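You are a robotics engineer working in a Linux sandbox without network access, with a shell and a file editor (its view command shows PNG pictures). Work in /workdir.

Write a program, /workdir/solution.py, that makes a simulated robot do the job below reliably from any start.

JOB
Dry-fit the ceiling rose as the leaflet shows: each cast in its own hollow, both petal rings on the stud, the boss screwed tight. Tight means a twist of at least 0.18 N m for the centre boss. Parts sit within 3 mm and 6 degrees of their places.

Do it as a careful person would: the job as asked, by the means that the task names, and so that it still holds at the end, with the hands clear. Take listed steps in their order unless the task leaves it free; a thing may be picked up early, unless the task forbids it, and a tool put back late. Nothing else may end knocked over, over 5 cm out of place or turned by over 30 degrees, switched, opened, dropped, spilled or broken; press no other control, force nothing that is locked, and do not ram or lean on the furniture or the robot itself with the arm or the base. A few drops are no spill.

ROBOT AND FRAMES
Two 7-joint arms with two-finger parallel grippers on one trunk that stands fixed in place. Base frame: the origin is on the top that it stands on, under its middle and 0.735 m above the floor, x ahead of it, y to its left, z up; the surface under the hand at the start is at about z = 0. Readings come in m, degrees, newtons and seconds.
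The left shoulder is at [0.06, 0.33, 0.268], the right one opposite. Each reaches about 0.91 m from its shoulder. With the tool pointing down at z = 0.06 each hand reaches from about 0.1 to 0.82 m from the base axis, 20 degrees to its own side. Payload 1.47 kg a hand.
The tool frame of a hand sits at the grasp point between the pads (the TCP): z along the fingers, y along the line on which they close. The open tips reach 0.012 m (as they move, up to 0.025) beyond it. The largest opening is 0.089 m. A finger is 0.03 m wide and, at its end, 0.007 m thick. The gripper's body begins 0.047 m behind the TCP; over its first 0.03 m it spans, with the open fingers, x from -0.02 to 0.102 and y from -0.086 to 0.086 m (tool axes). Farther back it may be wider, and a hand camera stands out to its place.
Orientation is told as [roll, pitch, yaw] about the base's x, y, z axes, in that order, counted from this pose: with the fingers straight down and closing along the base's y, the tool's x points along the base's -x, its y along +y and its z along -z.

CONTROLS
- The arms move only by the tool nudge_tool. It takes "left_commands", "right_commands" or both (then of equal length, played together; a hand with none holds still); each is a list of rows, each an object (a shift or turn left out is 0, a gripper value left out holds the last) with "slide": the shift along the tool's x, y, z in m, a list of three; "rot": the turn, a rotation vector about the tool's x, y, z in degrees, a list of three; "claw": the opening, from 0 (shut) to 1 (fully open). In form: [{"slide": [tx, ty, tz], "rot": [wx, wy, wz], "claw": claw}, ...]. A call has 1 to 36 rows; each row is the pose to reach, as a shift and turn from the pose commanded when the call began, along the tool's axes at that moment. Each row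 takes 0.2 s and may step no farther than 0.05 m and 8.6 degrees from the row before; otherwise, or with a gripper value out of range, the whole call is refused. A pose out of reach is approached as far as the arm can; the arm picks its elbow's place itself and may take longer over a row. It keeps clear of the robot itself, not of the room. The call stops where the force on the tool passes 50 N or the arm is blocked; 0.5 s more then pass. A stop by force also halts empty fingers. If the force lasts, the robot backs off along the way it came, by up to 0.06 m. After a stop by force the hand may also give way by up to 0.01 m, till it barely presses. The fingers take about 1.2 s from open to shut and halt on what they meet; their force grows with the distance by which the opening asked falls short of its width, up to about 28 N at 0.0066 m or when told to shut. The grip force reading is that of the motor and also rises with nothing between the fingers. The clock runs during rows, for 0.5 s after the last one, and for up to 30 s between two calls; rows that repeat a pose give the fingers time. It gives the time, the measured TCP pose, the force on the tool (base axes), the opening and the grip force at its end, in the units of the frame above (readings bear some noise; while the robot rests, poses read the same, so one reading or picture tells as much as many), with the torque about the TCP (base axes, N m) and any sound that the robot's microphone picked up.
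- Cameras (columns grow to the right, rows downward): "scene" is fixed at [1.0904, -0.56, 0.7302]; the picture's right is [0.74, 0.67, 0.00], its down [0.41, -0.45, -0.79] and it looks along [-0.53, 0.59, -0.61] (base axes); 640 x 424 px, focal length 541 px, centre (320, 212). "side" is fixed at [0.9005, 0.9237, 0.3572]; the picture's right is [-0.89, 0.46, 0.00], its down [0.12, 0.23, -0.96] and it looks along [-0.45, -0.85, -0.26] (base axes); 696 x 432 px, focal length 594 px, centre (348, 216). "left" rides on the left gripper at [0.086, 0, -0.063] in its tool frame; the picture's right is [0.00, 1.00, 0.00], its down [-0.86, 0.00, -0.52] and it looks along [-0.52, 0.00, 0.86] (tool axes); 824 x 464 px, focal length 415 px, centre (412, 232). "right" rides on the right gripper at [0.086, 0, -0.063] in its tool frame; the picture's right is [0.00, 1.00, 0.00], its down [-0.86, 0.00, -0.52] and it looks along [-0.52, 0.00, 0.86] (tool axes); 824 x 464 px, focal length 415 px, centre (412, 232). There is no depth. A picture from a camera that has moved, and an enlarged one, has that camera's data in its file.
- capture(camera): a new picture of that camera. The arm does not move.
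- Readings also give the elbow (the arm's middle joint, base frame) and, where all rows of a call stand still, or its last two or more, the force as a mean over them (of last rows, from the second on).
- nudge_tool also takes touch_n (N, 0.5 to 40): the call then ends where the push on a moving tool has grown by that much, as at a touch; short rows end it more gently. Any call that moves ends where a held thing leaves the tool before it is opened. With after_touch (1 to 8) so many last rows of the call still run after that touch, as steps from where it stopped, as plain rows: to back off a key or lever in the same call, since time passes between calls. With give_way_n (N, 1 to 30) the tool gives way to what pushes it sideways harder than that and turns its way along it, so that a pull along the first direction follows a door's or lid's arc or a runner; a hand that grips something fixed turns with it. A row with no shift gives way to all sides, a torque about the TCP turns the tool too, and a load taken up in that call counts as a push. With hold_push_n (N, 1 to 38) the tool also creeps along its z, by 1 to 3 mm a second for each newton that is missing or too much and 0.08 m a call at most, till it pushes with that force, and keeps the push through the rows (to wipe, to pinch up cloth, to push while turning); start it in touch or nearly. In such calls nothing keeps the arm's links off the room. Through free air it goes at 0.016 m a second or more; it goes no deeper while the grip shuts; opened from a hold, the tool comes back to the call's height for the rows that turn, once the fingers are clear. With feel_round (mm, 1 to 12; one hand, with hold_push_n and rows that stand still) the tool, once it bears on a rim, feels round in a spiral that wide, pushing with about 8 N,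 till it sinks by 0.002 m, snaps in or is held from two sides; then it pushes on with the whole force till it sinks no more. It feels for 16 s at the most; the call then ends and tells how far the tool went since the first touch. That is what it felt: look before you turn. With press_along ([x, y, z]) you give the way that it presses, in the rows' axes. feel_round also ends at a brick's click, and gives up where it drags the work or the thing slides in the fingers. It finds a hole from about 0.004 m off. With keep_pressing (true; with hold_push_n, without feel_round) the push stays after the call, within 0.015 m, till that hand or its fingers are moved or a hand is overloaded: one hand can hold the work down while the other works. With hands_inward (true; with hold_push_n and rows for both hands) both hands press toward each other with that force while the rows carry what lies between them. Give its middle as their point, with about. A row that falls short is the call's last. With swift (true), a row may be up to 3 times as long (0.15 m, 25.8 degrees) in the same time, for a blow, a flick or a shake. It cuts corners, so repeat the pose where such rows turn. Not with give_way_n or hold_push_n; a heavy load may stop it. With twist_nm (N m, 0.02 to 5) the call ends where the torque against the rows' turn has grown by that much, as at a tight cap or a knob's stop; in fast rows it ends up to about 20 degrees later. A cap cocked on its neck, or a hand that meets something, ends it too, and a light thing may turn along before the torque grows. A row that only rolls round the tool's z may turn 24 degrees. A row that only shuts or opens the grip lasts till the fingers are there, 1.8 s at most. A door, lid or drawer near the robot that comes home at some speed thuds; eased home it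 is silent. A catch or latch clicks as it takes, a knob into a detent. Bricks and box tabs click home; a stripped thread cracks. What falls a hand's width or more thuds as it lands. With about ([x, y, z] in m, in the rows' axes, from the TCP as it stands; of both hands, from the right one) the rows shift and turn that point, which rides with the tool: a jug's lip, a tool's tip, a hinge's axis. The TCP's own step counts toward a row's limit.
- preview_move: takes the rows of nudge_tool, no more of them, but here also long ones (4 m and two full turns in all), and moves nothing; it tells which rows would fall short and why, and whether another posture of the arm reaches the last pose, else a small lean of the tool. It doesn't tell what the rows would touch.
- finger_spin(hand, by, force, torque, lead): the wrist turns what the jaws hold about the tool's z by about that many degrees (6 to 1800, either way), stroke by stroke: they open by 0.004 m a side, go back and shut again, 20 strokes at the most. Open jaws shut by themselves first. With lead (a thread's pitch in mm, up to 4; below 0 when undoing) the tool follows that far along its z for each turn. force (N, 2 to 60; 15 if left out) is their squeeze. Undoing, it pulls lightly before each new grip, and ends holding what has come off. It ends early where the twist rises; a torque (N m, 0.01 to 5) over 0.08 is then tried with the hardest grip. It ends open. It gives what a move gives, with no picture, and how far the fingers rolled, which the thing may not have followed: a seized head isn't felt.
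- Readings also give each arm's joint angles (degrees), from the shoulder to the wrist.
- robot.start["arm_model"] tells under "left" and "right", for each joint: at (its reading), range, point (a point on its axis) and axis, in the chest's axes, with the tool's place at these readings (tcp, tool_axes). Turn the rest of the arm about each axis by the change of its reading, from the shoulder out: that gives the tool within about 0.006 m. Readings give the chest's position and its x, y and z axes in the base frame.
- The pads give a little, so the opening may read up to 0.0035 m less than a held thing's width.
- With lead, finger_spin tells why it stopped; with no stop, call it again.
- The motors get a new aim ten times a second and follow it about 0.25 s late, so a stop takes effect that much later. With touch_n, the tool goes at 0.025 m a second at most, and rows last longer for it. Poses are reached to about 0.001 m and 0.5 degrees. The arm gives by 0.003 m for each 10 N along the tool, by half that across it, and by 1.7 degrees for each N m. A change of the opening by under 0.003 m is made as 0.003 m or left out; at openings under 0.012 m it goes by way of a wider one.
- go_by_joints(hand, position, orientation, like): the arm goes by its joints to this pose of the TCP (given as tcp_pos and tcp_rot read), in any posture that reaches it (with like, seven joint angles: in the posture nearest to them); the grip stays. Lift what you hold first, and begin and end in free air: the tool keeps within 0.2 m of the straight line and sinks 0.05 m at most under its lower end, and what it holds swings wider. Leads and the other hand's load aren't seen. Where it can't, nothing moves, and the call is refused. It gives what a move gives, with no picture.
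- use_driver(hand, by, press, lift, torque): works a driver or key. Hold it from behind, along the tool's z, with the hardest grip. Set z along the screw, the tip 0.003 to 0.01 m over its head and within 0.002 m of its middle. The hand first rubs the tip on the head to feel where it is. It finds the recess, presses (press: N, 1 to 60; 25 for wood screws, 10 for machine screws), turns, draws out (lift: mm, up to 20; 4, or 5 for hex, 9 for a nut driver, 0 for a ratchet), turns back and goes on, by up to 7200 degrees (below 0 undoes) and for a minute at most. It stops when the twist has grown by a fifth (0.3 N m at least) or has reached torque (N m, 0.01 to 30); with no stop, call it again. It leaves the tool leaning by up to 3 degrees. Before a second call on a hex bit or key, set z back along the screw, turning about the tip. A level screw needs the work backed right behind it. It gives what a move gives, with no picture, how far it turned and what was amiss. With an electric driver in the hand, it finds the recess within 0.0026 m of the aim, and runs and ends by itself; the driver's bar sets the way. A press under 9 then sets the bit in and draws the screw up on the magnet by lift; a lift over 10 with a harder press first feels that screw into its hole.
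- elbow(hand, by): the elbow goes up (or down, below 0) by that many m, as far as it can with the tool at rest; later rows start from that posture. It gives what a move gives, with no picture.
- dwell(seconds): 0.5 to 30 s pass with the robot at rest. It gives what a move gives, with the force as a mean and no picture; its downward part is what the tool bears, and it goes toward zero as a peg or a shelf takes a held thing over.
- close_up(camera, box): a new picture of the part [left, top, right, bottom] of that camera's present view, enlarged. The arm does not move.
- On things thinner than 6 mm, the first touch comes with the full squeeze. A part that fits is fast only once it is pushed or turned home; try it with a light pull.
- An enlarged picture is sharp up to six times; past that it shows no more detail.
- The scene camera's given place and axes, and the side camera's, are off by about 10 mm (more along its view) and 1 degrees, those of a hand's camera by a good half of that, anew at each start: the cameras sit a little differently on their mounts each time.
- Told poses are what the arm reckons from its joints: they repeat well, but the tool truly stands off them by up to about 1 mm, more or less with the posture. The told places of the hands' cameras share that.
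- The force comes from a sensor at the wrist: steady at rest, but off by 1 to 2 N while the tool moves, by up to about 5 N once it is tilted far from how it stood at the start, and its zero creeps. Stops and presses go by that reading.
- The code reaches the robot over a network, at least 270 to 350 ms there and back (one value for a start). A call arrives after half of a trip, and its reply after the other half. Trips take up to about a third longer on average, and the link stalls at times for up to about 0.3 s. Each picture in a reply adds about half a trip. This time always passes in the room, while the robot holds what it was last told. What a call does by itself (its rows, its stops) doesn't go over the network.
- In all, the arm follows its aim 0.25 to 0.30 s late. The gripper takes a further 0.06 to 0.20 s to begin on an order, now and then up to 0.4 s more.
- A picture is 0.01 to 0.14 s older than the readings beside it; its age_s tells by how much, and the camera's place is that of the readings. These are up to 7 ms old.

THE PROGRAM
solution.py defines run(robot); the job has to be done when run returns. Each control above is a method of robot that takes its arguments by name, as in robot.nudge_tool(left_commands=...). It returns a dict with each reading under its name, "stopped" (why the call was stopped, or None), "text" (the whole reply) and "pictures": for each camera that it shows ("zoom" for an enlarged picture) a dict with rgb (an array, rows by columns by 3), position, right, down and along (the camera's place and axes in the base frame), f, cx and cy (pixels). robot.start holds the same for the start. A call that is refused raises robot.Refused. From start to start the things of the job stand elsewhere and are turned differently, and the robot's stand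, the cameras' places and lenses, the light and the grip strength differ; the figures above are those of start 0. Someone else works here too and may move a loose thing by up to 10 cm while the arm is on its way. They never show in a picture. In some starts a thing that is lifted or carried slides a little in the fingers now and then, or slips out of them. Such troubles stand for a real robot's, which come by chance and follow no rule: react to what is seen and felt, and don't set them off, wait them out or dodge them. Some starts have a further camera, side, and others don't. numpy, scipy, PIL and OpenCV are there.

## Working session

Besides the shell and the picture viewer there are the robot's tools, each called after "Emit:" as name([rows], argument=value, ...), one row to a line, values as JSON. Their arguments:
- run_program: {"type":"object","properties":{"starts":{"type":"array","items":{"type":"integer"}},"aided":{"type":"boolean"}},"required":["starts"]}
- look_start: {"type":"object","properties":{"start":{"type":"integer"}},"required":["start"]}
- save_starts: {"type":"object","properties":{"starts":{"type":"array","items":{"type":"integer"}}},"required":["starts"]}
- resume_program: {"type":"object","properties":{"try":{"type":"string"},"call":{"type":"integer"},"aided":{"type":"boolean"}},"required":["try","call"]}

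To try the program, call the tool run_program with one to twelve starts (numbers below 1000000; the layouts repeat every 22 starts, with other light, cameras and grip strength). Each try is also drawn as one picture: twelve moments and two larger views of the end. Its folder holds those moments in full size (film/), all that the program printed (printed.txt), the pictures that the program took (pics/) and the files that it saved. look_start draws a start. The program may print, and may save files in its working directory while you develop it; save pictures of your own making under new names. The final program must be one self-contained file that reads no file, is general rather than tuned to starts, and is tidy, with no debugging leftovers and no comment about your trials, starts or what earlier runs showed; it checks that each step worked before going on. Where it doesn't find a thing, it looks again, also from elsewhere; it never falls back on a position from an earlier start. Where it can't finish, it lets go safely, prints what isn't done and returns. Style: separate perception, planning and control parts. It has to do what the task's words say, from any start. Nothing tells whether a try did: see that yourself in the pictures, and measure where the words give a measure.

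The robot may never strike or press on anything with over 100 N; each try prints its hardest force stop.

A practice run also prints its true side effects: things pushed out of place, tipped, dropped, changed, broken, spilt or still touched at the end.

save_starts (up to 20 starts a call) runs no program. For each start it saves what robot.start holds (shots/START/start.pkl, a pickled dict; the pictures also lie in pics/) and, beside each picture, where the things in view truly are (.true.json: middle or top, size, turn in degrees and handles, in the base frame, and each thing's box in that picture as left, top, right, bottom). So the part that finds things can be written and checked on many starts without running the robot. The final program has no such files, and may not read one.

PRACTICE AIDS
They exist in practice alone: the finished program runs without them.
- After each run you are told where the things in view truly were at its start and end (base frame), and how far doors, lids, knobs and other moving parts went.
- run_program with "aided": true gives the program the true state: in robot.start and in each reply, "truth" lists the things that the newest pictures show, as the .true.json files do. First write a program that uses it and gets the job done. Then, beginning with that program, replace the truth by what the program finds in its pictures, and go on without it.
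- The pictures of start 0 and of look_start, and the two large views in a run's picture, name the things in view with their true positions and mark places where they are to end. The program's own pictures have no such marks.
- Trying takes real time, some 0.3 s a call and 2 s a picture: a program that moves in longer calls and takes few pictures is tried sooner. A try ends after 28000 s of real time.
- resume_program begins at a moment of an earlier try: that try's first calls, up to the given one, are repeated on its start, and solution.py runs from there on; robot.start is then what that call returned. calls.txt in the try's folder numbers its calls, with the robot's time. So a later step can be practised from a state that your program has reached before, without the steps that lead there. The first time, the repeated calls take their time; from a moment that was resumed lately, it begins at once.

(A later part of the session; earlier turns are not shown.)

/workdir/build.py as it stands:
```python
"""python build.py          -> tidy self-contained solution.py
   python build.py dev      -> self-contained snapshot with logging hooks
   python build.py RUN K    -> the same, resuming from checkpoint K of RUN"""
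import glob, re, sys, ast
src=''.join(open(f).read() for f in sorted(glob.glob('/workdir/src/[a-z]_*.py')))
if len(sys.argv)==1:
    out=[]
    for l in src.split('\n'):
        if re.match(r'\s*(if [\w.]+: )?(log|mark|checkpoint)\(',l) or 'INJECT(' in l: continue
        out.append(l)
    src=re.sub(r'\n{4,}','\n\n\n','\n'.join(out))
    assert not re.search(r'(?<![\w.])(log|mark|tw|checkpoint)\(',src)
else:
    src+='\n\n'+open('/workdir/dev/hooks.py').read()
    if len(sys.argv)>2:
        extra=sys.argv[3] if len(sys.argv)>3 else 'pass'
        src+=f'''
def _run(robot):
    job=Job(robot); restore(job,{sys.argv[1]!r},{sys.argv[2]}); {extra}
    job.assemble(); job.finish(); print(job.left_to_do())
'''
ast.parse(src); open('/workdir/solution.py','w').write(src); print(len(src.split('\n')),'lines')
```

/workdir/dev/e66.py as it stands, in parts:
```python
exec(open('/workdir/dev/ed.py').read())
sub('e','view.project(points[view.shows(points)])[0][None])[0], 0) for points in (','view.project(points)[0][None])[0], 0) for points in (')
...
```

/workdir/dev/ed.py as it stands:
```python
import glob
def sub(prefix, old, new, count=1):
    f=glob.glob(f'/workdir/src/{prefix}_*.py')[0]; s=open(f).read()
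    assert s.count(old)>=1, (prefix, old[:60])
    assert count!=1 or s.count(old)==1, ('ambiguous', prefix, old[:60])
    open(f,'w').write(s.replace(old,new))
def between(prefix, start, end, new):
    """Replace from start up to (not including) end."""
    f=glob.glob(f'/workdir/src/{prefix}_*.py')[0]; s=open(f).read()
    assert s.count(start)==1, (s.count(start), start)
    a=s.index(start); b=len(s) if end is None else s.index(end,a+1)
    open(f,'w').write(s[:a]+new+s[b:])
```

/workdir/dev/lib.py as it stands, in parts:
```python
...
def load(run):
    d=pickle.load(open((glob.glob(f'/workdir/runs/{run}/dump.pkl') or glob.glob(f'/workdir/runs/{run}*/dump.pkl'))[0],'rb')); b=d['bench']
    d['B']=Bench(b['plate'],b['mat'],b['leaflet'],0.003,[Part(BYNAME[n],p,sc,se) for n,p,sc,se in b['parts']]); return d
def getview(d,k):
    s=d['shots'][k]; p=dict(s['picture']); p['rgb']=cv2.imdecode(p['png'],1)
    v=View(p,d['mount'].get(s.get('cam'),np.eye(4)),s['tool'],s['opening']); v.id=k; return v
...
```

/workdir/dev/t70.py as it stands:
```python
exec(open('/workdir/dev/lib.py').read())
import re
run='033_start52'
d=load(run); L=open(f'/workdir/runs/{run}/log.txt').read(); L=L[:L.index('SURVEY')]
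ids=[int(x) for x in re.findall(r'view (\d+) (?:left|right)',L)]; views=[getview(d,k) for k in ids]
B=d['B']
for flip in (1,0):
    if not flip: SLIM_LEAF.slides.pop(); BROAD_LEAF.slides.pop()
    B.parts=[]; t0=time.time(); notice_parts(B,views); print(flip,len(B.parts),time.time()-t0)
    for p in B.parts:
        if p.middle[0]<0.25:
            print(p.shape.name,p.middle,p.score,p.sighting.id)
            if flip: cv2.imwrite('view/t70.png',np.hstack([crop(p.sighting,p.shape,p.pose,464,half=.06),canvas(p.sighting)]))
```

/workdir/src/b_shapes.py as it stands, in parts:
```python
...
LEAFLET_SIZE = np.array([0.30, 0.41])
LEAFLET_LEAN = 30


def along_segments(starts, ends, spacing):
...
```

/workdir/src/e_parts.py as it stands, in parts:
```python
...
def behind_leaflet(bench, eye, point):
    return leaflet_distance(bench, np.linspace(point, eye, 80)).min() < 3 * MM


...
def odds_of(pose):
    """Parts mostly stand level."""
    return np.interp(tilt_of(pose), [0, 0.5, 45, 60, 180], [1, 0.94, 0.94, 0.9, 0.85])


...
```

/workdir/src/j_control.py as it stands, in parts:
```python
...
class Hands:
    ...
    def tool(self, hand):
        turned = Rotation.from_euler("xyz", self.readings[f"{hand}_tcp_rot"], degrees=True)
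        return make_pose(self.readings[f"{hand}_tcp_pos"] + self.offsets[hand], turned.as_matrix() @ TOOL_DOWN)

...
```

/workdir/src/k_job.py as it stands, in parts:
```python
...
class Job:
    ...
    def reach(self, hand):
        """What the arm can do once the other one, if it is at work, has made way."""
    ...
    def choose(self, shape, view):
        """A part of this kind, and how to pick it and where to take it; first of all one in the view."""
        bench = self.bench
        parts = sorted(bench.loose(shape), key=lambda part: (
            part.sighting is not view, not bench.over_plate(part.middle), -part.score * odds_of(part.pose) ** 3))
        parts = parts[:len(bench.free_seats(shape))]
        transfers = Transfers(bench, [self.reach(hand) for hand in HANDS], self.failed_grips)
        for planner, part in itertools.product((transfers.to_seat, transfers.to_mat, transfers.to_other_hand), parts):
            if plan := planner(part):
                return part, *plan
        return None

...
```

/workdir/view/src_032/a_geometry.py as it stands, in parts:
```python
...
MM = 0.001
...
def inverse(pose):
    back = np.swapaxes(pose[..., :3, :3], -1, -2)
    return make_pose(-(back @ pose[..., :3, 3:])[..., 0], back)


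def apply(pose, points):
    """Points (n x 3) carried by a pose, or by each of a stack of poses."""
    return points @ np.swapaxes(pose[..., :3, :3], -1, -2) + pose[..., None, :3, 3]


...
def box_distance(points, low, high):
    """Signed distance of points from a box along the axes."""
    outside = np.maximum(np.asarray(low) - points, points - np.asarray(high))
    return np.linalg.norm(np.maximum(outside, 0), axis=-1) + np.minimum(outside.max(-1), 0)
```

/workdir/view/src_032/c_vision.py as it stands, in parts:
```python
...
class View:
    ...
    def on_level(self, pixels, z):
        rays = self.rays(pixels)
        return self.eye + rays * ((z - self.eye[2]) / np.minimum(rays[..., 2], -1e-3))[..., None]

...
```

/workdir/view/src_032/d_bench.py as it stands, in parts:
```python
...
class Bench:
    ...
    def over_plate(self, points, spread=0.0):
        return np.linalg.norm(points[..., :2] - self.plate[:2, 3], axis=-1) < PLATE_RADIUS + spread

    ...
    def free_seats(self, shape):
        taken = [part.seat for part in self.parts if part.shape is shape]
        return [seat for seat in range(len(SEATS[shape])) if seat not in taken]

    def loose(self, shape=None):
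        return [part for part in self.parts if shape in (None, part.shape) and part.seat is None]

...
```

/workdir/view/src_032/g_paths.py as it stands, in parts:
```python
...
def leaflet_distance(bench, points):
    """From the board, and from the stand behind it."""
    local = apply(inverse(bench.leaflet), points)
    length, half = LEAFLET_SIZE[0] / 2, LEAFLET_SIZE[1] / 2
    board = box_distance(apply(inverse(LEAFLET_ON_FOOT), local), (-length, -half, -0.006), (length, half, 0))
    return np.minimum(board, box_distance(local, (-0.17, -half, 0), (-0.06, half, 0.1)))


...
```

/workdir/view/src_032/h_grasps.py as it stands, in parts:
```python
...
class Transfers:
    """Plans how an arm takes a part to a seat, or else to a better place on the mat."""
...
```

```bash
cd /workdir && python - <<'E'
exec(open('/workdir/dev/lib.py').read())
d=load('033_start52'); B=d['B']; v=getview(d,15)
for px in ((210,220),(405,343),(150,318)): print(apply(inverse(B.leaflet),v.on_level(np.array([px],float),0.003)))
E
sed -n 125,316p src/g_paths.py
```

```text
[[-0.1919  0.2148  0.003 ]]
[[-0.005   0.2159  0.003 ]]
[[-0.1901  0.1217  0.003 ]]
            ball_gap(centres[:, outer], radii[outer], TRUNK_BALLS) - 0.01,
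            ball_gap(centres, radii, self.other) - 0.04,
            (itself - radii[wrist, None] - radii[link <= 1]).min((1, 2)) - 0.02], 0)

    def postures(self, tools, swivels=(0, -15, -30, -45, 20, -60, 45, -75, 75)):
        """For a stack of tool poses, the joints with the least swivel that leave room,
        and for which of the poses there are any."""
        joints, found = np.zeros((len(tools), 7)), np.zeros(len(tools), bool)
        todo = np.arange(len(tools))
        for swivel in swivels:
            if not len(todo):
                break
            solution, solved = solve_joints(self.hand, tools[todo], swivel)
            clear = solved & (solution[:, 0] > self.turning_range[0]) & (solution[:, 0] < self.turning_range[1])
            if clear.any():
                clear[clear] = self.arm_room(solution[clear]) >= 0
            joints[todo[clear]], found[todo[clear]] = solution[clear], True
            todo = todo[~clear & (solved | (swivel != 0))]
        return joints, found

    def parked(self):
        """A posture high up at the arm's own side."""
        headings = SIDE[self.hand] * np.array([-25, -15, -40, -5, 10])
        places = shoulder(self.hand) + at_height(arc(0.33, headings), 0.17)
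        joints, found = self.postures(make_pose(places, turn(EZ, headings + 180) @ TOOL_DOWN))
        return joints[found][0] if found.any() else self.joints

    def viewpoints(self, targets, distances, leans):
        """Postures, and camera poses, from which the hand's camera looks at one of the targets.
        A lean is the camera's from the vertical; at 31 degrees the fingers point straight down."""
        choices = itertools.product(targets, distances, leans, range(0, 360, 20))
        target, distance, lean, yaw = map(np.array, zip(*choices))
        axes = turn(EZ, yaw) @ turn(EY, 31.17 - lean) @ TOOL_DOWN @ CAMERA_IN_TOOL[:3, :3]
        cameras = make_pose(target - distance[:, None] * axes[:, :, 2], axes)
        tools = cameras @ inverse(CAMERA_IN_TOOL)
        joints, found = self.postures(tools, (0, -30, -60, 30))
        if found.any():
            found[found] = np.min(hand_gaps(self.bench, tools[found], FULL_OPENING, self.bench.parts, 0.04), 0) > 0.03
        return joints[found], cameras[found]


class Router:
    """Finds an arm's way through free air, as postures to pass straight between."""

    def __init__(self, reach, opening, load=None):
        """A load is a part whose pose is given in the tool's frame."""
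        self.reach, self.hand, self.opening, self.load = reach, reach.hand, opening, load

    def room(self, joints):
        """Room to spare for the arm, for the hand and for its load, in each posture."""
        bench, tools = self.reach.bench, tool_pose(self.hand, joints)
        margin = 0.012 if self.load else 0.025
        rooms = [self.reach.arm_room(joints),
                 np.min(hand_gaps(bench, tools, self.opening, bench.parts, 0.03), 0) - margin]
        if self.load:
            shell = apply(self.load.pose, self.load.shape.shell)
            box = np.array([[self.load.shape.low, self.load.shape.high]])
            rooms.append(np.min([ground_gap(bench, tools, shell),
                                 box_gap(tools @ self.load.pose, box, clutter(bench, bench.parts), 0.03),
                                 leaflet_distance(bench, apply(tools, shell)).min(1) - bench.doubt], 0) - margin)
        return np.stack(rooms, 1)

    def passable(self, start, end):
        """Whether a straight move in the joints is clear, and of a kind that the robot accepts."""
        joints = np.linspace(start, end, 4 + int(np.abs(end - start) @ [0.6, 0.6, 0.3, 0.4, 0.2, 0.3, 0.15]))
        places = tool_pose(self.hand, joints)[:, :3, 3]
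        if places[:, 2].min() < places[[0, -1], 2].min() - 0.04:
            return False
        if np.linalg.norm(places - np.linspace(places[0], places[-1], len(places)), axis=1).max() > 0.17:
            return False
        room = self.room(joints)
        return np.all(room >= np.minimum(room[[0, -1]].min(0), 0) - 1.5 * MM)

    def waypoints(self, start, goal, wide):
        """Postures between and above the two ends; for a wide search also scattered ones."""
        shares = np.linspace(0, 1, 5)
        between = start + (goal - start) * shares[:, None]
        tools = tool_pose(self.hand, between)
        tools[:, 2, 3] = np.interp(shares, [0, 1], tools[[0, -1], 2, 3])
        points = []
        for rise, inward in itertools.product((0, 0.015, 0.035, 0.07, 0.14, 0.24, 0.34), (0, 0.07)[:1 + bool(self.load)]):
            shift = rise * EZ - inward * self.reach.bench.mat[:3, 0]
            joints, solved = solve_joints(self.hand, shifted(tools, shift), near=between)
            points += [joints[solved], between[~solved] + np.array([0, -1, 0, 0.3, 0, 0.5, 0]) * 130 * rise]
        points = np.vstack(points)
        if wide:
            scatter = np.random.default_rng(0).normal(size=(8, *points.shape)) * [15, 10, 15, 15, 15, 15, 50]
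            points = np.vstack([points, *(points + scatter)])
        points = points[np.all((points > JOINT_LOW) & (points < JOINT_HIGH), 1)]
        return points[self.room(points).min(1) >= 0] if len(points) else points

    def route(self, goal, barred=()):
        """The postures on the way to the goal, or None. A load is kept low and off the table's front edge,
        so that it can't fall far. Barred are pairs of postures between which the robot would not go."""
        start = self.reach.joints
        for wide in (False, True):
            nodes = np.vstack([start, goal, self.waypoints(start, goal, wide)])
            forward, _, heights = (inverse(self.reach.bench.mat) @ tool_pose(self.hand, nodes))[:, :3, 3].T
            risks = 8 * heights + 40 * (forward - 0.6 * MAT_SIZE[0] / 2).clip(0) if self.load else 0.3 * heights
            costs = (20 + travel(nodes[:, None], nodes)) * (1 + np.add.outer(risks, risks))
            for ends in barred:
                costs[np.ix_(*(np.abs(nodes - end).max(1) < 8 for end in ends))] = 0
            cleared = set()
            for _ in range(400):
                before = dijkstra(costs, indices=0, return_predecessors=True)[1]
                if before[1] < 0:
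                    break
                path = [1]
                while path[0]:
                    path.insert(0, before[path[0]])
                for leg in zip(path, path[1:]):
                    if leg not in cleared and not self.passable(*nodes[list(leg)]):
                        costs[leg] = 0
                        break
                    cleared.add(leg)
                else:
                    return nodes[path[1:]]
        return None


def in_sight(bench, cameras, points):
    """For each pose of a hand's camera, which points it shows well with the fingers open."""
    local = apply(inverse(cameras), points)
    across, down = np.abs(local[..., 0]) / local[..., 2], local[..., 1] / local[..., 2]
    seen = (local[..., 2] > 0) & (across < 0.88) & (np.abs(down) < 0.48) & ((down < 0.12) | (across < 0.33))
    to_eye = cameras[:, None, :3, 3] - points
    seen &= (angle_between(to_eye, EZ) < 48) & (np.linalg.norm(to_eye, axis=-1) < 0.52)
    for share in np.linspace(0.1, 0.9, 9):
        seen &= leaflet_distance(bench, points + share * to_eye) > 0.02
    return seen


def plate_views(reach, earlier):
    """Postures that show the whole plate; first those turned farthest from the earlier views."""
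    joints, cameras = reach.viewpoints([reach.bench.plate[:3, 3]], [0.34], [-10, 10, 31])
    merit = -0.1 * travel(reach.joints, joints) - 0.2 * np.abs(joints[:, 2])
    if earlier and len(joints):
        turns = [np.linalg.norm(rotation_vector(cameras[:, :3, :3] @ view.told[:3, :3].T), axis=1) for view in earlier]
        merit += np.degrees(np.min(turns, 0)).clip(0, 95)
    return joints[np.argsort(-merit)]


def leaflet_views(reach):
    """Postures from which the camera faces the leaflet, the squarest first."""
    board = reach.bench.leaflet @ LEAFLET_ON_FOOT
    joints, cameras = reach.viewpoints([board[:3, 3] + 0.03 * EZ], [0.40, 0.46], [31, 45])
    return joints[np.argsort(angle_between(-cameras[:, :3, 2], board[:3, 2]) + 0.1 * travel(reach.joints, joints))]


def spot_views(reach, place, earlier):
    """Postures that show a place from near, first those that add most to the earlier views."""
    joints, cameras = reach.viewpoints([place], [0.26, 0.33], [-20, 0, 15, 31])
    to_eye = cameras[:, :3, 3] - place
    merit = -0.1 * travel(reach.joints, joints) - 0.2 * np.abs(joints[:, 2]) - 100 * np.linalg.norm(to_eye, axis=1)
    for view in earlier:
        merit += angle_between(to_eye, view.eye - place).clip(0, 40)
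    order = np.argsort(-merit)
    return joints[order[in_sight(reach.bench, cameras[order], place[None])[:, 0]]]


def survey_points(bench, border):
    """Where loose parts may lie: on the mat and within a border round it, as far as the table goes."""
    x, y = (np.linspace(-half, half, int(half / 0.02)) for half in MAT_SIZE / 2 + border)
    points = apply(bench.mat, np.array(list(itertools.product(x[x < MAT_SIZE[0] / 2 + 0.065], y, [0.01]))))
    return points[leaflet_distance(bench, points) > 0.03]


def plan_survey(reaches, points, cameras_so_far=()):
    """Hands and postures that show each point from two places, besides the cameras so far."""
    targets = points[::max(1, len(points) // 30)]
    options = [reach.viewpoints(targets, [0.33], [-20, 0, 20]) for reach in reaches]
    hands = [reach.hand for reach, (joints, _) in zip(reaches, options) for _ in joints]
    joints, cameras = (np.vstack(column) for column in zip(*options))
    cameras = np.vstack([cameras, np.reshape(cameras_so_far, (-1, 4, 4))])
    seen, to_eye = in_sight(reaches[0].bench, cameras, points), unit(cameras[:, None, :3, 3] - points)
    worth = seen * to_eye[..., 2] ** 2
    wanted, chosen = np.full(len(points), 2.0), []

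    def take(k):
        wanted[seen[k]] -= 1
        worth[:, seen[k]] *= angle_between(to_eye[:, seen[k]], to_eye[k, seen[k]]) > 18

    for k in range(len(joints), len(cameras)):
        take(k)
    while len(joints) and len(chosen) < 12:
        gains = (worth[:len(joints)] @ wanted.clip(0)) * (1 - np.abs(joints) @ [0, 0, 0.002, 0, 0, 0, 0.0007])
        if gains.max() < 0.4 + 0.006 * len(points):
            break
        chosen.append(gains.argmax())
        take(chosen[-1])
    order = [reach.hand for reach in reaches]
    return sorted(((hands[k], joints[k]) for k in chosen), key=lambda look: (order.index(look[0]), look[1][6]))
```

```bash
cd /workdir && cat > /tmp/e3.py <<'E'
exec(open('/workdir/dev/ed.py').read())
sub('b','''LEAFLET_LEAN = 30
''','''LEAFLET_LEAN = 30
LEAFLET_FOOT = (-0.192, -0.216, -1), (0, 0.216, 1)  # the ground that its stand takes up, from its lower edge
''')
sub('e','''    return leaflet_distance(bench, np.linspace(point, eye, 80)).min() < 3 * MM
''','''    """Whether the leaflet hides a point from the eye, or the point is on the foot of its stand."""
    on_foot = box_distance(apply(inverse(bench.leaflet), point[None])[0], *LEAFLET_FOOT) < 0
    return on_foot or leaflet_distance(bench, np.linspace(point, eye, 80)).min() < 3 * MM
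''')
between('k','''        parts = sorted(bench.loose(shape), key=lambda part: (''','''        transfers = Transfers(bench, [self.reach(hand)''','''
        def rank(part):
            failures = sum(np.linalg.norm(tool[:3, 3] - part.middle) < 0.04 for tool in self.failed_grips)
            belief = part.score * odds_of(part.pose) ** 3
            return part.sighting is not view, failures > 1, not bench.over_plate(part.middle), -belief

        parts = sorted(bench.loose(shape), key=rank)[:len(bench.free_seats(shape)) + self.searches // 2]
''')
E
python /tmp/e3.py; python dev/t70.py; python build.py dev
```

```text
1 19 20.150718927383423
0 19 16.52456283569336
2681 lines
```

Emit:
run_program(starts=[45,47,48,49,51,53,54,37,39,40,43,66], aided=true)

```text
start 45: the program ran to its end; ended at 863 s after 402 calls; force stops 0; side effects: none; picture: runs/036_start45/film.png
truly, at the start (base frame, m): broad leaf cast middle [0.6, 0.165, 0.019], turned -177.0 degrees; slim leaf cast middle [0.585, 0.298, 0.019], turned 8.0 degrees; flower cast middle [0.672, -0.482, 0.019], turned 55.0 degrees; beaded border cast middle [0.677, -0.358, 0.019], turned 5.0 degrees; broad leaf cast middle [0.6, 0.24, 0.019], turned 176.0 degrees; slim leaf cast middle [0.613, 0.404, 0.016], turned 40.0 degrees; flower cast middle [0.48, -0.496, 0.019], turned -66.0 degrees; beaded border cast middle [0.601, -0.338, 0.019], turned 172.0 degrees; broad leaf cast middle [0.49, 0.165, 0.019], turned 178.0 degrees; slim leaf cast middle [0.5, 0.302, 0.019], turned -176.0 degrees; flower cast middle [0.332, -0.477, 0.019], turned 10.0 degrees; beaded border cast middle [0.479, -0.335, 0.019], turned -179.0 degrees; broad leaf cast middle [0.505, 0.229, 0.019], turned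 7.0 degrees; slim leaf cast middle [0.534, 0.359, 0.019], turned -132.0 degrees; flower cast middle [0.382, -0.487, 0.019], turned -103.0 degrees; beaded border cast middle [0.323, -0.33, 0.019], turned -70.0 degrees
truly, at the end (base frame, m): broad leaf cast middle [0.49, 0.017, 0.031], turned 90.0 degrees; slim leaf cast middle [0.541, -0.008, 0.031], turned 44.0 degrees; flower cast middle [0.583, 0.033, 0.031], turned 54.0 degrees; beaded border cast middle [0.491, 0.065, 0.031], turned 90.0 degrees; broad leaf cast middle [0.413, -0.06, 0.031], turned -180.0 degrees; slim leaf cast middle [0.542, -0.111, 0.031], turned -45.0 degrees; flower cast middle [0.583, -0.153, 0.031], turned -44.0 degrees; beaded border cast middle [0.365, -0.06, 0.031], turned 180.0 degrees; broad leaf cast middle [0.49, -0.137, 0.031], turned -90.0 degrees; slim leaf cast middle [0.439, -0.112, 0.031], turned -134.0 degrees; flower cast middle [0.398, 0.033, 0.031], turned 19.0 degrees; beaded border cast middle [0.491, -0.186, 0.031], turned -90.0 degrees; broad leaf cast middle [0.566, -0.06, 0.031], turned 0.0 degrees; slim leaf cast middle [0.439, -0.008, 0.031], turned 135.0 degrees; flower cast middle [0.397, -0.152, 0.031], turned -136.0 degrees; beaded border cast middle [0.615, -0.06, 0.031], turned 0.0 degrees
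Done: the rose is fitted and the boss is tight.

start 47: the program ran to its end; ended at 865 s after 403 calls; force stops 0; side effects: none; picture: runs/036_start47/film.png
truly, at the start (base frame, m): broad leaf cast middle [0.6, 0.165, 0.019], turned -177.0 degrees; slim leaf cast middle [0.6, 0.302, 0.019], turned 177.0 degrees; flower cast middle [0.535, -0.52, 0.015], turned 61.0 degrees; beaded border cast middle [0.615, -0.334, 0.019], turned -178.0 degrees; broad leaf cast middle [0.6, 0.24, 0.019], turned 176.0 degrees; slim leaf cast middle [0.648, 0.356, 0.019], turned 120.0 degrees; flower cast middle [0.328, -0.452, 0.019], turned 6.0 degrees; beaded border cast middle [0.547, -0.335, 0.019], turned 179.0 degrees; broad leaf cast middle [0.49, 0.165, 0.019], turned 178.0 degrees; slim leaf cast middle [0.5, 0.302, 0.019], turned -176.0 degrees; flower cast middle [0.427, -0.474, 0.019], turned -12.0 degrees; beaded border cast middle [0.479, -0.335, 0.019], turned -179.0 degrees; broad leaf cast middle [0.49, 0.24, 0.019], turned -175.0 degrees; slim leaf cast middle [0.409, 0.403, 0.016], turned 72.0 degrees; flower cast middle [0.35, -0.353, 0.019], turned -151.0 degrees; beaded border cast middle [0.41, -0.352, 0.019], turned -177.0 degrees
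truly, at the end (base frame, m): broad leaf cast middle [0.49, -0.136, 0.031], turned -90.0 degrees; slim leaf cast middle [0.438, -0.007, 0.031], turned 135.0 degrees; flower cast middle [0.583, 0.033, 0.031], turned 45.0 degrees; beaded border cast middle [0.615, -0.061, 0.031], turned 0.0 degrees; broad leaf cast middle [0.49, 0.017, 0.031], turned 90.0 degrees; slim leaf cast middle [0.543, -0.008, 0.031], turned 45.0 degrees; flower cast middle [0.397, -0.152, 0.031], turned -15.0 degrees; beaded border cast middle [0.49, 0.066, 0.031], turned 90.0 degrees; broad leaf cast middle [0.567, -0.06, 0.031], turned 0.0 degrees; slim leaf cast middle [0.438, -0.112, 0.031], turned -135.0 degrees; flower cast middle [0.583, -0.152, 0.031], turned 76.0 degrees; beaded border cast middle [0.491, -0.185, 0.031], turned -90.0 degrees; broad leaf cast middle [0.414, -0.06, 0.031], turned 180.0 degrees; slim leaf cast middle [0.541, -0.111, 0.031], turned -45.0 degrees; flower cast middle [0.397, 0.034, 0.031], turned -44.0 degrees; beaded border cast middle [0.365, -0.06, 0.031], turned 180.0 degrees
Done: the rose is fitted and the boss is tight.

start 48: the program ran to its end; ended at 1046 s after 476 calls; force stops 0; side effects: none; picture: runs/036_start48/film.png
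truly, at the start (base frame, m): broad leaf cast middle [0.6, 0.065, 0.019], turned -177.0 degrees; slim leaf cast middle [0.6, 0.202, 0.019], turned 177.0 degrees; flower cast middle [0.555, -0.457, 0.019], turned -152.0 degrees; beaded border cast middle [0.615, -0.434, 0.019], turned -178.0 degrees; broad leaf cast middle [0.6, 0.14, 0.019], turned 176.0 degrees; slim leaf cast middle [0.6, 0.255, 0.019], turned -178.0 degrees; flower cast middle [0.353, -0.606, 0.019], turned -112.0 degrees; beaded border cast middle [0.539, -0.59, 0.019], turned -1.0 degrees; broad leaf cast middle [0.49, 0.065, 0.019], turned 178.0 degrees; slim leaf cast middle [0.508, 0.194, 0.019], turned 3.0 degrees; flower cast middle [0.365, -0.362, 0.019], turned -129.0 degrees; beaded border cast middle [0.479, -0.435, 0.019], turned -179.0 degrees; broad leaf cast middle [0.49, 0.14, 0.019], turned -175.0 degrees; slim leaf cast middle [0.544, 0.252, 0.019], turned 85.0 degrees; flower cast middle [0.479, -0.607, 0.019], turned 27.0 degrees; beaded border cast middle [0.33, -0.456, 0.019], turned 127.0 degrees
truly, at the end (base frame, m): broad leaf cast middle [0.49, -0.237, 0.031], turned -90.0 degrees; slim leaf cast middle [0.438, -0.213, 0.031], turned -135.0 degrees; flower cast middle [0.583, -0.253, 0.031], turned -42.0 degrees; beaded border cast middle [0.491, -0.035, 0.031], turned 90.0 degrees; broad leaf cast middle [0.491, -0.084, 0.031], turned 90.0 degrees; slim leaf cast middle [0.542, -0.212, 0.031], turned -45.0 degrees; flower cast middle [0.583, -0.068, 0.031], turned -15.0 degrees; beaded border cast middle [0.615, -0.161, 0.031], turned -1.0 degrees; broad leaf cast middle [0.566, -0.16, 0.031], turned 0.0 degrees; slim leaf cast middle [0.542, -0.109, 0.031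], turned 45.0 degrees; flower cast middle [0.398, -0.253, 0.031], turned -134.0 degrees; beaded border cast middle [0.491, -0.286, 0.031], turned -90.0 degrees; broad leaf cast middle [0.414, -0.16, 0.031], turned -180.0 degrees; slim leaf cast middle [0.439, -0.109, 0.031], turned 134.0 degrees; flower cast middle [0.398, -0.067, 0.031], turned 14.0 degrees; beaded border cast middle [0.365, -0.16, 0.031], turned -180.0 degrees
Hitch: the broad leaf slipped out of the fingers
Hitch: the slim leaf would not go home
Hitch: the beaded border would not go home
Done: the rose is fitted and the boss is tight.

start 49: the program ran to its end; ended at 940 s after 445 calls; force stops 0; side effects: none; picture: runs/036_start49/film.png
truly, at the start (base frame, m): broad leaf cast middle [0.6, 0.165, 0.019], turned -177.0 degrees; slim leaf cast middle [0.571, 0.302, 0.019], turned -15.0 degrees; flower cast middle [0.338, -0.419, 0.019], turned 76.0 degrees; beaded border cast middle [0.626, -0.391, 0.019], turned 8.0 degrees; broad leaf cast middle [0.6, 0.24, 0.019], turned 176.0 degrees; slim leaf cast middle [0.578, 0.365, 0.019], turned 54.0 degrees; flower cast middle [0.559, -0.509, 0.019], turned 8.0 degrees; beaded border cast middle [0.547, -0.335, 0.019], turned 179.0 degrees; broad leaf cast middle [0.49, 0.165, 0.019], turned 178.0 degrees; slim leaf cast middle [0.5, 0.302, 0.019], turned -176.0 degrees; flower cast middle [0.425, -0.263, 0.019], turned -142.0 degrees; beaded border cast middle [0.479, -0.335, 0.019], turned -179.0 degrees; broad leaf cast middle [0.49, 0.24, 0.019], turned -175.0 degrees; slim leaf cast middle [0.673, 0.328, 0.019], turned -70.0 degrees; flower cast middle [0.328, -0.517, 0.016], turned 12.0 degrees; beaded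 border cast middle [0.344, -0.336, 0.019], turned -102.0 degrees
truly, at the end (base frame, m): broad leaf cast middle [0.49, -0.136, 0.031], turned -90.0 degrees; slim leaf cast middle [0.542, -0.007, 0.031], turned 45.0 degrees; flower cast middle [0.398, -0.152, 0.031], turned 45.0 degrees; beaded border cast middle [0.49, -0.185, 0.031], turned -89.0 degrees; broad leaf cast middle [0.414, -0.06, 0.031], turned -180.0 degrees; slim leaf cast middle [0.542, -0.111, 0.031], turned -46.0 degrees; flower cast middle [0.583, 0.032, 0.031], turned -15.0 degrees; beaded border cast middle [0.49, 0.066, 0.031], turned 90.0 degrees; broad leaf cast middle [0.567, -0.059, 0.031], turned 0.0 degrees; slim leaf cast middle [0.439, -0.008, 0.031], turned 135.0 degrees; flower cast middle [0.584, -0.152, 0.031], turned -106.0 degrees; beaded border cast middle [0.365, -0.06, 0.031], turned -179.0 degrees; broad leaf cast middle [0.491, 0.017, 0.031], turned 90.0 degrees; slim leaf cast middle [0.438, -0.112, 0.031], turned -135.0 degrees; flower cast middle [0.398, 0.032, 0.031], turned -167.0 degrees; beaded border cast middle [0.615, -0.059, 0.031], turned 0.0 degrees
Hitch: the broad leaf was not between the fingers
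Hitch: the broad leaf slipped out of the fingers
Hitch: the beaded border slipped out of the fingers
Done: the rose is fitted and the boss is tight.

start 51: the program ran to its end; ended at 870 s after 409 calls; force stops 0; side effects: none; picture: runs/036_start51/film.png
truly, at the start (base frame, m): broad leaf cast middle [0.598, 0.148, 0.019], turned 152.0 degrees; slim leaf cast middle [0.6, 0.302, 0.019], turned 177.0 degrees; flower cast middle [0.607, -0.488, 0.019], turned 145.0 degrees; beaded border cast middle [0.615, -0.335, 0.019], turned -178.0 degrees; broad leaf cast middle [0.6, 0.24, 0.019], turned 176.0 degrees; slim leaf cast middle [0.672, 0.325, 0.019], turned 9.0 degrees; flower cast middle [0.309, -0.317, 0.015], turned -53.0 degrees; beaded border cast middle [0.547, -0.335, 0.019], turned 179.0 degrees; broad leaf cast middle [0.49, 0.165, 0.019], turned 178.0 degrees; slim leaf cast middle [0.51, 0.294, 0.019], turned -168.0 degrees; flower cast middle [0.432, -0.464, 0.019], turned -31.0 degrees; beaded border cast middle [0.479, -0.335, 0.019], turned -179.0 degrees; broad leaf cast middle [0.49, 0.24, 0.019], turned -175.0 degrees; slim leaf cast middle [0.421, 0.389, 0.019], turned 163.0 degrees; flower cast middle [0.329, -0.248, 0.019], turned 55.0 degrees; beaded border cast middle [0.362, -0.395, 0.019], turned -81.0 degrees
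truly, at the end (base frame, m): broad leaf cast middle [0.491, 0.016, 0.031], turned 90.0 degrees; slim leaf cast middle [0.439, -0.008, 0.031], turned 135.0 degrees; flower cast middle [0.583, 0.032, 0.031], turned -134.0 degrees; beaded border cast middle [0.615, -0.061, 0.031], turned 0.0 degrees; broad leaf cast middle [0.567, -0.06, 0.031], turned 0.0 degrees; slim leaf cast middle [0.542, -0.008, 0.031], turned 45.0 degrees; flower cast middle [0.399, 0.033, 0.031], turned -103.0 degrees; beaded border cast middle [0.365, -0.06, 0.031], turned 180.0 degrees; broad leaf cast middle [0.414, -0.06, 0.031], turned -180.0 degrees; slim leaf cast middle [0.542, -0.112, 0.031], turned -44.0 degrees; flower cast middle [0.583, -0.153, 0.031], turned -44.0 degrees; beaded border cast middle [0.49, 0.065, 0.031], turned 90.0 degrees; broad leaf cast middle [0.491, -0.136, 0.031], turned -90.0 degrees; slim leaf cast middle [0.438, -0.112, 0.031], turned -135.0 degrees; flower cast middle [0.399, -0.152, 0.031], turned 107.0 degrees; beaded border cast middle [0.49, -0.185, 0.031], turned -90.0 degrees
Hitch: the beaded border was not between the fingers
Done: the rose is fitted and the boss is tight.

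start 53: the program ran to its end; ended at 962 s after 433 calls; force stops 0; side effects: none; picture: runs/036_start53/film.png
truly, at the start (base frame, m): broad leaf cast middle [0.6, 0.065, 0.019], turned -177.0 degrees; slim leaf cast middle [0.6, 0.202, 0.019], turned 177.0 degrees; flower cast middle [0.669, -0.574, 0.019], turned -145.0 degrees; beaded border cast middle [0.641, -0.408, 0.019], turned 3.0 degrees; broad leaf cast middle [0.6, 0.14, 0.019], turned 176.0 degrees; slim leaf cast middle [0.644, 0.252, 0.019], turned -150.0 degrees; flower cast middle [0.461, -0.618, 0.016], turned 125.0 degrees; beaded border cast middle [0.311, -0.536, 0.016], turned 7.0 degrees; broad leaf cast middle [0.49, 0.065, 0.019], turned 178.0 degrees; slim leaf cast middle [0.5, 0.202, 0.019], turned -176.0 degrees; flower cast middle [0.539, -0.477, 0.019], turned 39.0 degrees; beaded border cast middle [0.479, -0.435, 0.019], turned -179.0 degrees; broad leaf cast middle [0.49, 0.14, 0.019], turned -175.0 degrees; slim leaf cast middle [0.446, 0.223, 0.019], turned 96.0 degrees; flower cast middle [0.451, -0.558, 0.019], turned -41.0 degrees; beaded border cast middle [0.411, -0.435, 0.019], turned 178.0 degrees
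truly, at the end (base frame, m): broad leaf cast middle [0.49, -0.236, 0.031], turned -90.0 degrees; slim leaf cast middle [0.542, -0.108, 0.031], turned 45.0 degrees; flower cast middle [0.398, -0.067, 0.031], turned 15.0 degrees; beaded border cast middle [0.615, -0.161, 0.031], turned 0.0 degrees; broad leaf cast middle [0.49, -0.083, 0.031], turned 90.0 degrees; slim leaf cast middle [0.438, -0.212, 0.031], turned -135.0 degrees; flower cast middle [0.397, -0.252, 0.031], turned 105.0 degrees; beaded border cast middle [0.49, -0.034, 0.031], turned 90.0 degrees; broad leaf cast middle [0.565, -0.159, 0.031], turned 0.0 degrees; slim leaf cast middle [0.438, -0.107, 0.031], turned 135.0 degrees; flower cast middle [0.583, -0.252, 0.031], turned 74.0 degrees; beaded border cast middle [0.49, -0.284, 0.031], turned -90.0 degrees; broad leaf cast middle [0.413, -0.16, 0.031], turned -180.0 degrees; slim leaf cast middle [0.541, -0.21, 0.031], turned -44.0 degrees; flower cast middle [0.582, -0.067, 0.031], turned -12.0 degrees; beaded border cast middle [0.365, -0.161, 0.031], turned 180.0 degrees
Hitch: the slim leaf was not between the fingers
Hitch: the beaded border would not go home
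Done: the rose is fitted and the boss is tight.

start 54: the program ran to its end; ended at 382 s after 167 calls; force stops 0; side effects: none; picture: runs/036_start54/film.png
truly, at the start (base frame, m): broad leaf cast middle [0.6, 0.165, 0.019], turned -177.0 degrees; slim leaf cast middle [0.6, 0.302, 0.019], turned 177.0 degrees; flower cast middle [0.651, -0.518, 0.015], turned -63.0 degrees; beaded border cast middle [0.641, -0.392, 0.019], turned 14.0 degrees; broad leaf cast middle [0.6, 0.24, 0.019], turned 176.0 degrees; slim leaf cast middle [0.672, 0.398, 0.018], turned -90.0 degrees; flower cast middle [0.578, -0.449, 0.019], turned 179.0 degrees; beaded border cast middle [0.547, -0.335, 0.019], turned 179.0 degrees; broad leaf cast middle [0.49, 0.165, 0.019], turned 178.0 degrees; slim leaf cast middle [0.5, 0.302, 0.019], turned -176.0 degrees; flower cast middle [0.448, -0.467, 0.019], turned -50.0 degrees; beaded border cast middle [0.328, -0.363, 0.019], turned -167.0 degrees; broad leaf cast middle [0.49, 0.24, 0.019], turned -175.0 degrees; slim leaf cast middle [0.33, 0.4, 0.017], turned -74.0 degrees; flower cast middle [0.383, -0.52, 0.015], turned -167.0 degrees; beaded border cast middle [0.411, -0.335, 0.019], turned 178.0 degrees
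truly, at the end (base frame, m): broad leaf cast middle [0.414, -0.06, 0.031], turned -180.0 degrees; slim leaf cast middle [0.439, -0.008, 0.031], turned 135.0 degrees; flower cast middle [0.651, -0.518, 0.015], turned -63.0 degrees; beaded border cast middle [0.641, -0.392, 0.019], turned 14.0 degrees; broad leaf cast middle [0.566, -0.061, 0.031], turned 0.0 degrees; slim leaf cast middle [0.672, 0.398, 0.018], turned -90.0 degrees; flower cast middle [0.578, -0.449, 0.019], turned 179.0 degrees; beaded border cast middle [0.547, -0.335, 0.019], turned 179.0 degrees; broad leaf cast middle [0.49, -0.137, 0.031], turned -90.0 degrees; slim leaf cast middle [0.542, -0.008, 0.031], turned 45.0 degrees; flower cast middle [0.448, -0.467, 0.019], turned -50.0 degrees; beaded border cast middle [0.328, -0.363, 0.019], turned -167.0 degrees; broad leaf cast middle [0.491, 0.016, 0.031], turned 90.0 degrees; slim leaf cast middle [0.438, -0.112, 0.031], turned -135.0 degrees; flower cast middle [0.383, -0.52, 0.015], turned -167.0 degrees; beaded border cast middle [0.411, -0.335, 0.019], turned 178.0 degrees
Hitch: the broad leaf was not between the fingers
Hitch: the left arm found no way
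Hitch: the left arm found no way
Hitch: the left arm found no way
Hitch: the left arm found no way
Hitch: the left arm found no way
Hitch: the left arm found no way
Hitch: the left arm found no way
Hitch: the left arm found no way
Hitch: the left arm found no way
Hitch: the left arm found no way
Hitch: the left arm found no way
Hitch: the left arm found no way
Hitch: the left arm found no way
Hitch: the left arm found no way
Hitch: the left arm found no way
Hitch: the left arm found no way
Not done: 1 x slim leaf not in place; 4 x flower not in place; 4 x beaded border not in place; 1 x large petal ring not in place; 1 x small petal ring not in place; 1 x boss not in place; the boss is not tight

start 37: the program ran to its end; ended at 870 s after 391 calls; force stops 0; side effects: none; picture: runs/036_start37/film.png
truly, at the start (base frame, m): broad leaf cast middle [0.6, 0.165, 0.019], turned -177.0 degrees; slim leaf cast middle [0.6, 0.302, 0.019], turned 177.0 degrees; flower cast middle [0.473, -0.448, 0.019], turned 89.0 degrees; beaded border cast middle [0.623, -0.484, 0.019], turned -162.0 degrees; broad leaf cast middle [0.6, 0.24, 0.019], turned 176.0 degrees; slim leaf cast middle [0.407, 0.331, 0.019], turned -146.0 degrees; flower cast middle [0.418, -0.458, 0.019], turned 14.0 degrees; beaded border cast middle [0.6, -0.34, 0.019], turned -110.0 degrees; broad leaf cast middle [0.49, 0.165, 0.019], turned 178.0 degrees; slim leaf cast middle [0.5, 0.302, 0.019], turned -176.0 degrees; flower cast middle [0.355, -0.316, 0.019], turned -51.0 degrees; beaded border cast middle [0.479, -0.335, 0.019], turned -179.0 degrees; broad leaf cast middle [0.49, 0.24, 0.019], turned -175.0 degrees; slim leaf cast middle [0.666, 0.316, 0.019],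 turned 57.0 degrees; flower cast middle [0.332, -0.476, 0.019], turned -168.0 degrees; beaded border cast middle [0.418, -0.323, 0.019], turned 177.0 degrees
truly, at the end (base frame, m): broad leaf cast middle [0.489, 0.017, 0.031], turned 90.0 degrees; slim leaf cast middle [0.438, -0.112, 0.031], turned -135.0 degrees; flower cast middle [0.582, -0.153, 0.031], turned 135.0 degrees; beaded border cast middle [0.488, -0.185, 0.031], turned -90.0 degrees; broad leaf cast middle [0.566, -0.06, 0.031], turned 0.0 degrees; slim leaf cast middle [0.437, -0.008, 0.031], turned 135.0 degrees; flower cast middle [0.397, -0.153, 0.031], turned 45.0 degrees; beaded border cast middle [0.615, -0.06, 0.031], turned 0.0 degrees; broad leaf cast middle [0.413, -0.06, 0.031], turned -180.0 degrees; slim leaf cast middle [0.542, -0.008, 0.031], turned 45.0 degrees; flower cast middle [0.582, 0.033, 0.031], turned -133.0 degrees; beaded border cast middle [0.364, -0.06, 0.031], turned 180.0 degrees; broad leaf cast middle [0.489, -0.137, 0.031], turned -90.0 degrees; slim leaf cast middle [0.541, -0.111, 0.031], turned -45.0 degrees; flower cast middle [0.397, 0.032, 0.031], turned -105.0 degrees; beaded border cast middle [0.49, 0.065, 0.031], turned 90.0 degrees
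Done: the rose is fitted and the boss is tight.

start 39: the program ran to its end; ended at 861 s after 396 calls; force stops 0; side effects: none; picture: runs/036_start39/film.png
truly, at the start (base frame, m): broad leaf cast middle [0.6, 0.165, 0.019], turned -177.0 degrees; slim leaf cast middle [0.6, 0.302, 0.019], turned 177.0 degrees; flower cast middle [0.678, -0.478, 0.019], turned 80.0 degrees; beaded border cast middle [0.665, -0.355, 0.019], turned -21.0 degrees; broad leaf cast middle [0.6, 0.24, 0.019], turned 176.0 degrees; slim leaf cast middle [0.527, 0.39, 0.019], turned 58.0 degrees; flower cast middle [0.479, -0.459, 0.019], turned 160.0 degrees; beaded border cast middle [0.547, -0.335, 0.019], turned 179.0 degrees; broad leaf cast middle [0.49, 0.165, 0.019], turned 178.0 degrees; slim leaf cast middle [0.5, 0.302, 0.019], turned -176.0 degrees; flower cast middle [0.342, -0.337, 0.019], turned -172.0 degrees; beaded border cast middle [0.479, -0.335, 0.019], turned -179.0 degrees; broad leaf cast middle [0.48, 0.23, 0.019], turned -169.0 degrees; slim leaf cast middle [0.404, 0.402, 0.016], turned 124.0 degrees; flower cast middle [0.328, -0.466, 0.019], turned -115.0 degrees; beaded border cast middle [0.411, -0.335, 0.019], turned 178.0 degrees
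truly, at the end (base frame, m): broad leaf cast middle [0.414, -0.06, 0.031], turned -180.0 degrees; slim leaf cast middle [0.543, -0.008, 0.031], turned 45.0 degrees; flower cast middle [0.583, -0.152, 0.031], turned 135.0 degrees; beaded border cast middle [0.615, -0.06, 0.031], turned 0.0 degrees; broad leaf cast middle [0.491, -0.137, 0.031], turned -90.0 degrees; slim leaf cast middle [0.543, -0.112, 0.031], turned -47.0 degrees; flower cast middle [0.397, -0.153, 0.031], turned -77.0 degrees; beaded border cast middle [0.491, -0.185, 0.031], turned -90.0 degrees; broad leaf cast middle [0.567, -0.06, 0.031], turned 0.0 degrees; slim leaf cast middle [0.438, -0.008, 0.031], turned 134.0 degrees; flower cast middle [0.583, 0.033, 0.031], turned -131.0 degrees; beaded border cast middle [0.365, -0.06, 0.031], turned 180.0 degrees; broad leaf cast middle [0.49, 0.017, 0.031], turned 90.0 degrees; slim leaf cast middle [0.439, -0.111, 0.031], turned -136.0 degrees; flower cast middle [0.397, 0.033, 0.031], turned -107.0 degrees; beaded border cast middle [0.49, 0.066, 0.031], turned 90.0 degrees
Hitch: the broad leaf slipped out of the fingers
Done: the rose is fitted and the boss is tight.

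start 40: the program ran to its end; ended at 955 s after 431 calls; force stops 0; side effects: none; picture: runs/036_start40/film.png
truly, at the start (base frame, m): broad leaf cast middle [0.609, 0.137, 0.019], turned -174.0 degrees; slim leaf cast middle [0.6, 0.302, 0.019], turned 177.0 degrees; flower cast middle [0.573, -0.481, 0.019], turned -145.0 degrees; beaded border cast middle [0.615, -0.335, 0.019], turned -178.0 degrees; broad leaf cast middle [0.6, 0.24, 0.019], turned 176.0 degrees; slim leaf cast middle [0.613, 0.374, 0.019], turned 133.0 degrees; flower cast middle [0.668, -0.364, 0.019], turned 1.0 degrees; beaded border cast middle [0.547, -0.335, 0.019], turned 179.0 degrees; broad leaf cast middle [0.49, 0.165, 0.019], turned 178.0 degrees; slim leaf cast middle [0.526, 0.3, 0.019], turned 168.0 degrees; flower cast middle [0.36, -0.45, 0.019], turned 40.0 degrees; beaded border cast middle [0.479, -0.335, 0.019], turned -179.0 degrees; broad leaf cast middle [0.49, 0.24, 0.019], turned -175.0 degrees; slim leaf cast middle [0.443, 0.38, 0.019], turned 127.0 degrees; flower cast middle [0.687, -0.495, 0.016], turned 15.0 degrees; beaded border cast middle [0.329, -0.357, 0.019], turned -90.0 degrees
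truly, at the end (base frame, m): broad leaf cast middle [0.415, -0.059, 0.031], turned 180.0 degrees; slim leaf cast middle [0.542, -0.112, 0.031], turned -46.0 degrees; flower cast middle [0.584, -0.152, 0.031], turned -105.0 degrees; beaded border cast middle [0.616, -0.061, 0.031], turned 0.0 degrees; broad leaf cast middle [0.49, -0.136, 0.031], turned -90.0 degrees; slim leaf cast middle [0.439, -0.008, 0.031], turned 135.0 degrees; flower cast middle [0.584, 0.033, 0.031], turned 52.0 degrees; beaded border cast middle [0.366, -0.059, 0.031], turned 180.0 degrees; broad leaf cast middle [0.567, -0.061, 0.031], turned 0.0 degrees; slim leaf cast middle [0.543, -0.009, 0.031], turned 45.0 degrees; flower cast middle [0.398, -0.152, 0.031], turned 46.0 degrees; beaded border cast middle [0.489, -0.185, 0.031], turned -90.0 degrees; broad leaf cast middle [0.491, 0.017, 0.031], turned 90.0 degrees; slim leaf cast middle [0.438, -0.112, 0.031], turned -136.0 degrees; flower cast middle [0.399, 0.033, 0.031], turned -167.0 degrees; beaded border cast middle [0.491, 0.066, 0.031], turned 90.0 degrees
Hitch: the broad leaf slipped out of the fingers
Hitch: the slim leaf is not seen in its seat
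Hitch: the beaded border is not seen in its seat
Done: the rose is fitted and the boss is tight.

start 43: the program ran to its end; ended at 329 s after 161 calls; force stops 0; side effects: none; picture: runs/036_start43/film.png
truly, at the start (base frame, m): broad leaf cast middle [0.6, 0.165, 0.019], turned -177.0 degrees; slim leaf cast middle [0.6, 0.302, 0.019], turned 177.0 degrees; flower cast middle [0.56, -0.444, 0.019], turned -16.0 degrees; beaded border cast middle [0.615, -0.334, 0.019], turned -178.0 degrees; broad leaf cast middle [0.6, 0.24, 0.019], turned 176.0 degrees; slim leaf cast middle [0.552, 0.355, 0.019], turned 117.0 degrees; flower cast middle [0.336, -0.471, 0.019], turned 126.0 degrees; beaded border cast middle [0.547, -0.335, 0.019], turned 179.0 degrees; broad leaf cast middle [0.49, 0.165, 0.019], turned 178.0 degrees; slim leaf cast middle [0.5, 0.302, 0.019], turned -176.0 degrees; flower cast middle [0.688, -0.423, 0.015], turned -13.0 degrees; beaded border cast middle [0.479, -0.335, 0.019], turned -179.0 degrees; broad leaf cast middle [0.49, 0.24, 0.019], turned -175.0 degrees; slim leaf cast middle [0.426, 0.376, 0.019], turned -111.0 degrees; flower cast middle [0.55, -0.518, 0.015], turned -167.0 degrees; beaded border cast middle [0.411, -0.335, 0.019], turned 178.0 degrees
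truly, at the end (base frame, m): broad leaf cast middle [0.49, 0.016, 0.031], turned 90.0 degrees; slim leaf cast middle [0.439, -0.112, 0.031], turned -135.0 degrees; flower cast middle [0.56, -0.444, 0.019], turned -16.0 degrees; beaded border cast middle [0.615, -0.334, 0.019], turned -178.0 degrees; broad leaf cast middle [0.49, -0.136, 0.031], turned -90.0 degrees; slim leaf cast middle [0.542, -0.008, 0.031], turned 45.0 degrees; flower cast middle [0.336, -0.471, 0.019], turned 126.0 degrees; beaded border cast middle [0.547, -0.335, 0.019], turned 179.0 degrees; broad leaf cast middle [0.414, -0.06, 0.031], turned -180.0 degrees; slim leaf cast middle [0.438, -0.007, 0.031], turned 135.0 degrees; flower cast middle [0.689, -0.423, 0.015], turned -13.0 degrees; beaded border cast middle [0.479, -0.335, 0.019], turned -179.0 degrees; broad leaf cast middle [0.567, -0.06, 0.031], turned 0.0 degrees; slim leaf cast middle [0.542, -0.111, 0.031], turned -46.0 degrees; flower cast middle [0.55, -0.518, 0.015], turned -167.0 degrees; beaded border cast middle [0.411, -0.335, 0.019], turned 178.0 degrees
Hitch: the left arm found no way
Hitch: the left arm found no way
Hitch: the left arm found no way
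Hitch: the left arm found no way
Hitch: the left arm found no way
Hitch: the left arm found no way
Hitch: the left arm found no way
Hitch: the left arm found no way
Hitch: the left arm found no way
Hitch: the left arm found no way
Hitch: the left arm found no way
Hitch: the left arm found no way
Hitch: the left arm found no way
Hitch: the left arm found no way
Hitch: the left arm found no way
Not done: 4 x flower not in place; 4 x beaded border not in place; 1 x large petal ring not in place; 1 x small petal ring not in place; 1 x boss not in place; the boss is not tight

start 66: the program ran to its end; ended at 922 s after 436 calls; force stops 0; side effects: none; picture: runs/036_start66/film.png
truly, at the start (base frame, m): broad leaf cast middle [0.6, 0.265, 0.019], turned -177.0 degrees; slim leaf cast middle [0.6, 0.402, 0.019], turned 177.0 degrees; flower cast middle [0.687, -0.178, 0.016], turned 166.0 degrees; beaded border cast middle [0.615, -0.235, 0.019], turned -178.0 degrees; broad leaf cast middle [0.6, 0.34, 0.019], turned 176.0 degrees; slim leaf cast middle [0.301, 0.421, 0.01], turned 97.0 degrees; flower cast middle [0.426, -0.334, 0.019], turned -94.0 degrees; beaded border cast middle [0.547, -0.235, 0.019], turned 179.0 degrees; broad leaf cast middle [0.49, 0.265, 0.019], turned 178.0 degrees; slim leaf cast middle [0.5, 0.402, 0.019], turned -176.0 degrees; flower cast middle [0.352, -0.322, 0.019], turned 99.0 degrees; beaded border cast middle [0.489, -0.33, 0.019], turned 175.0 degrees; broad leaf cast middle [0.49, 0.34, 0.019], turned -175.0 degrees; slim leaf cast middle [0.666, 0.266, 0.019], turned -102.0 degrees; flower cast middle [0.43, -0.394, 0.019], turned -76.0 degrees; beaded border cast middle [0.386, -0.166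, 0.019], turned -101.0 degrees
truly, at the end (base frame, m): broad leaf cast middle [0.567, 0.04, 0.031], turned 0.0 degrees; slim leaf cast middle [0.542, 0.091, 0.031], turned 45.0 degrees; flower cast middle [0.583, 0.133, 0.031], turned 163.0 degrees; beaded border cast middle [0.49, 0.165, 0.031], turned 90.0 degrees; broad leaf cast middle [0.49, -0.037, 0.031], turned -90.0 degrees; slim leaf cast middle [0.439, -0.012, 0.031], turned -135.0 degrees; flower cast middle [0.398, -0.053, 0.031], turned -18.0 degrees; beaded border cast middle [0.365, 0.04, 0.031], turned 180.0 degrees; broad leaf cast middle [0.49, 0.116, 0.031], turned 90.0 degrees; slim leaf cast middle [0.438, 0.092, 0.031], turned 135.0 degrees; flower cast middle [0.397, 0.132, 0.031], turned 135.0 degrees; beaded border cast middle [0.49, -0.086, 0.031], turned -90.0 degrees; broad leaf cast middle [0.414, 0.039, 0.031], turned -180.0 degrees; slim leaf cast middle [0.542, -0.012, 0.031], turned -46.0 degrees; flower cast middle [0.584, -0.054, 0.031], turned 12.0 degrees; beaded border cast middle [0.615, 0.039, 0.031], turned 0.0 degrees
Hitch: the beaded border was not between the fingers
Done: the rose is fitted and the boss is tight.
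```

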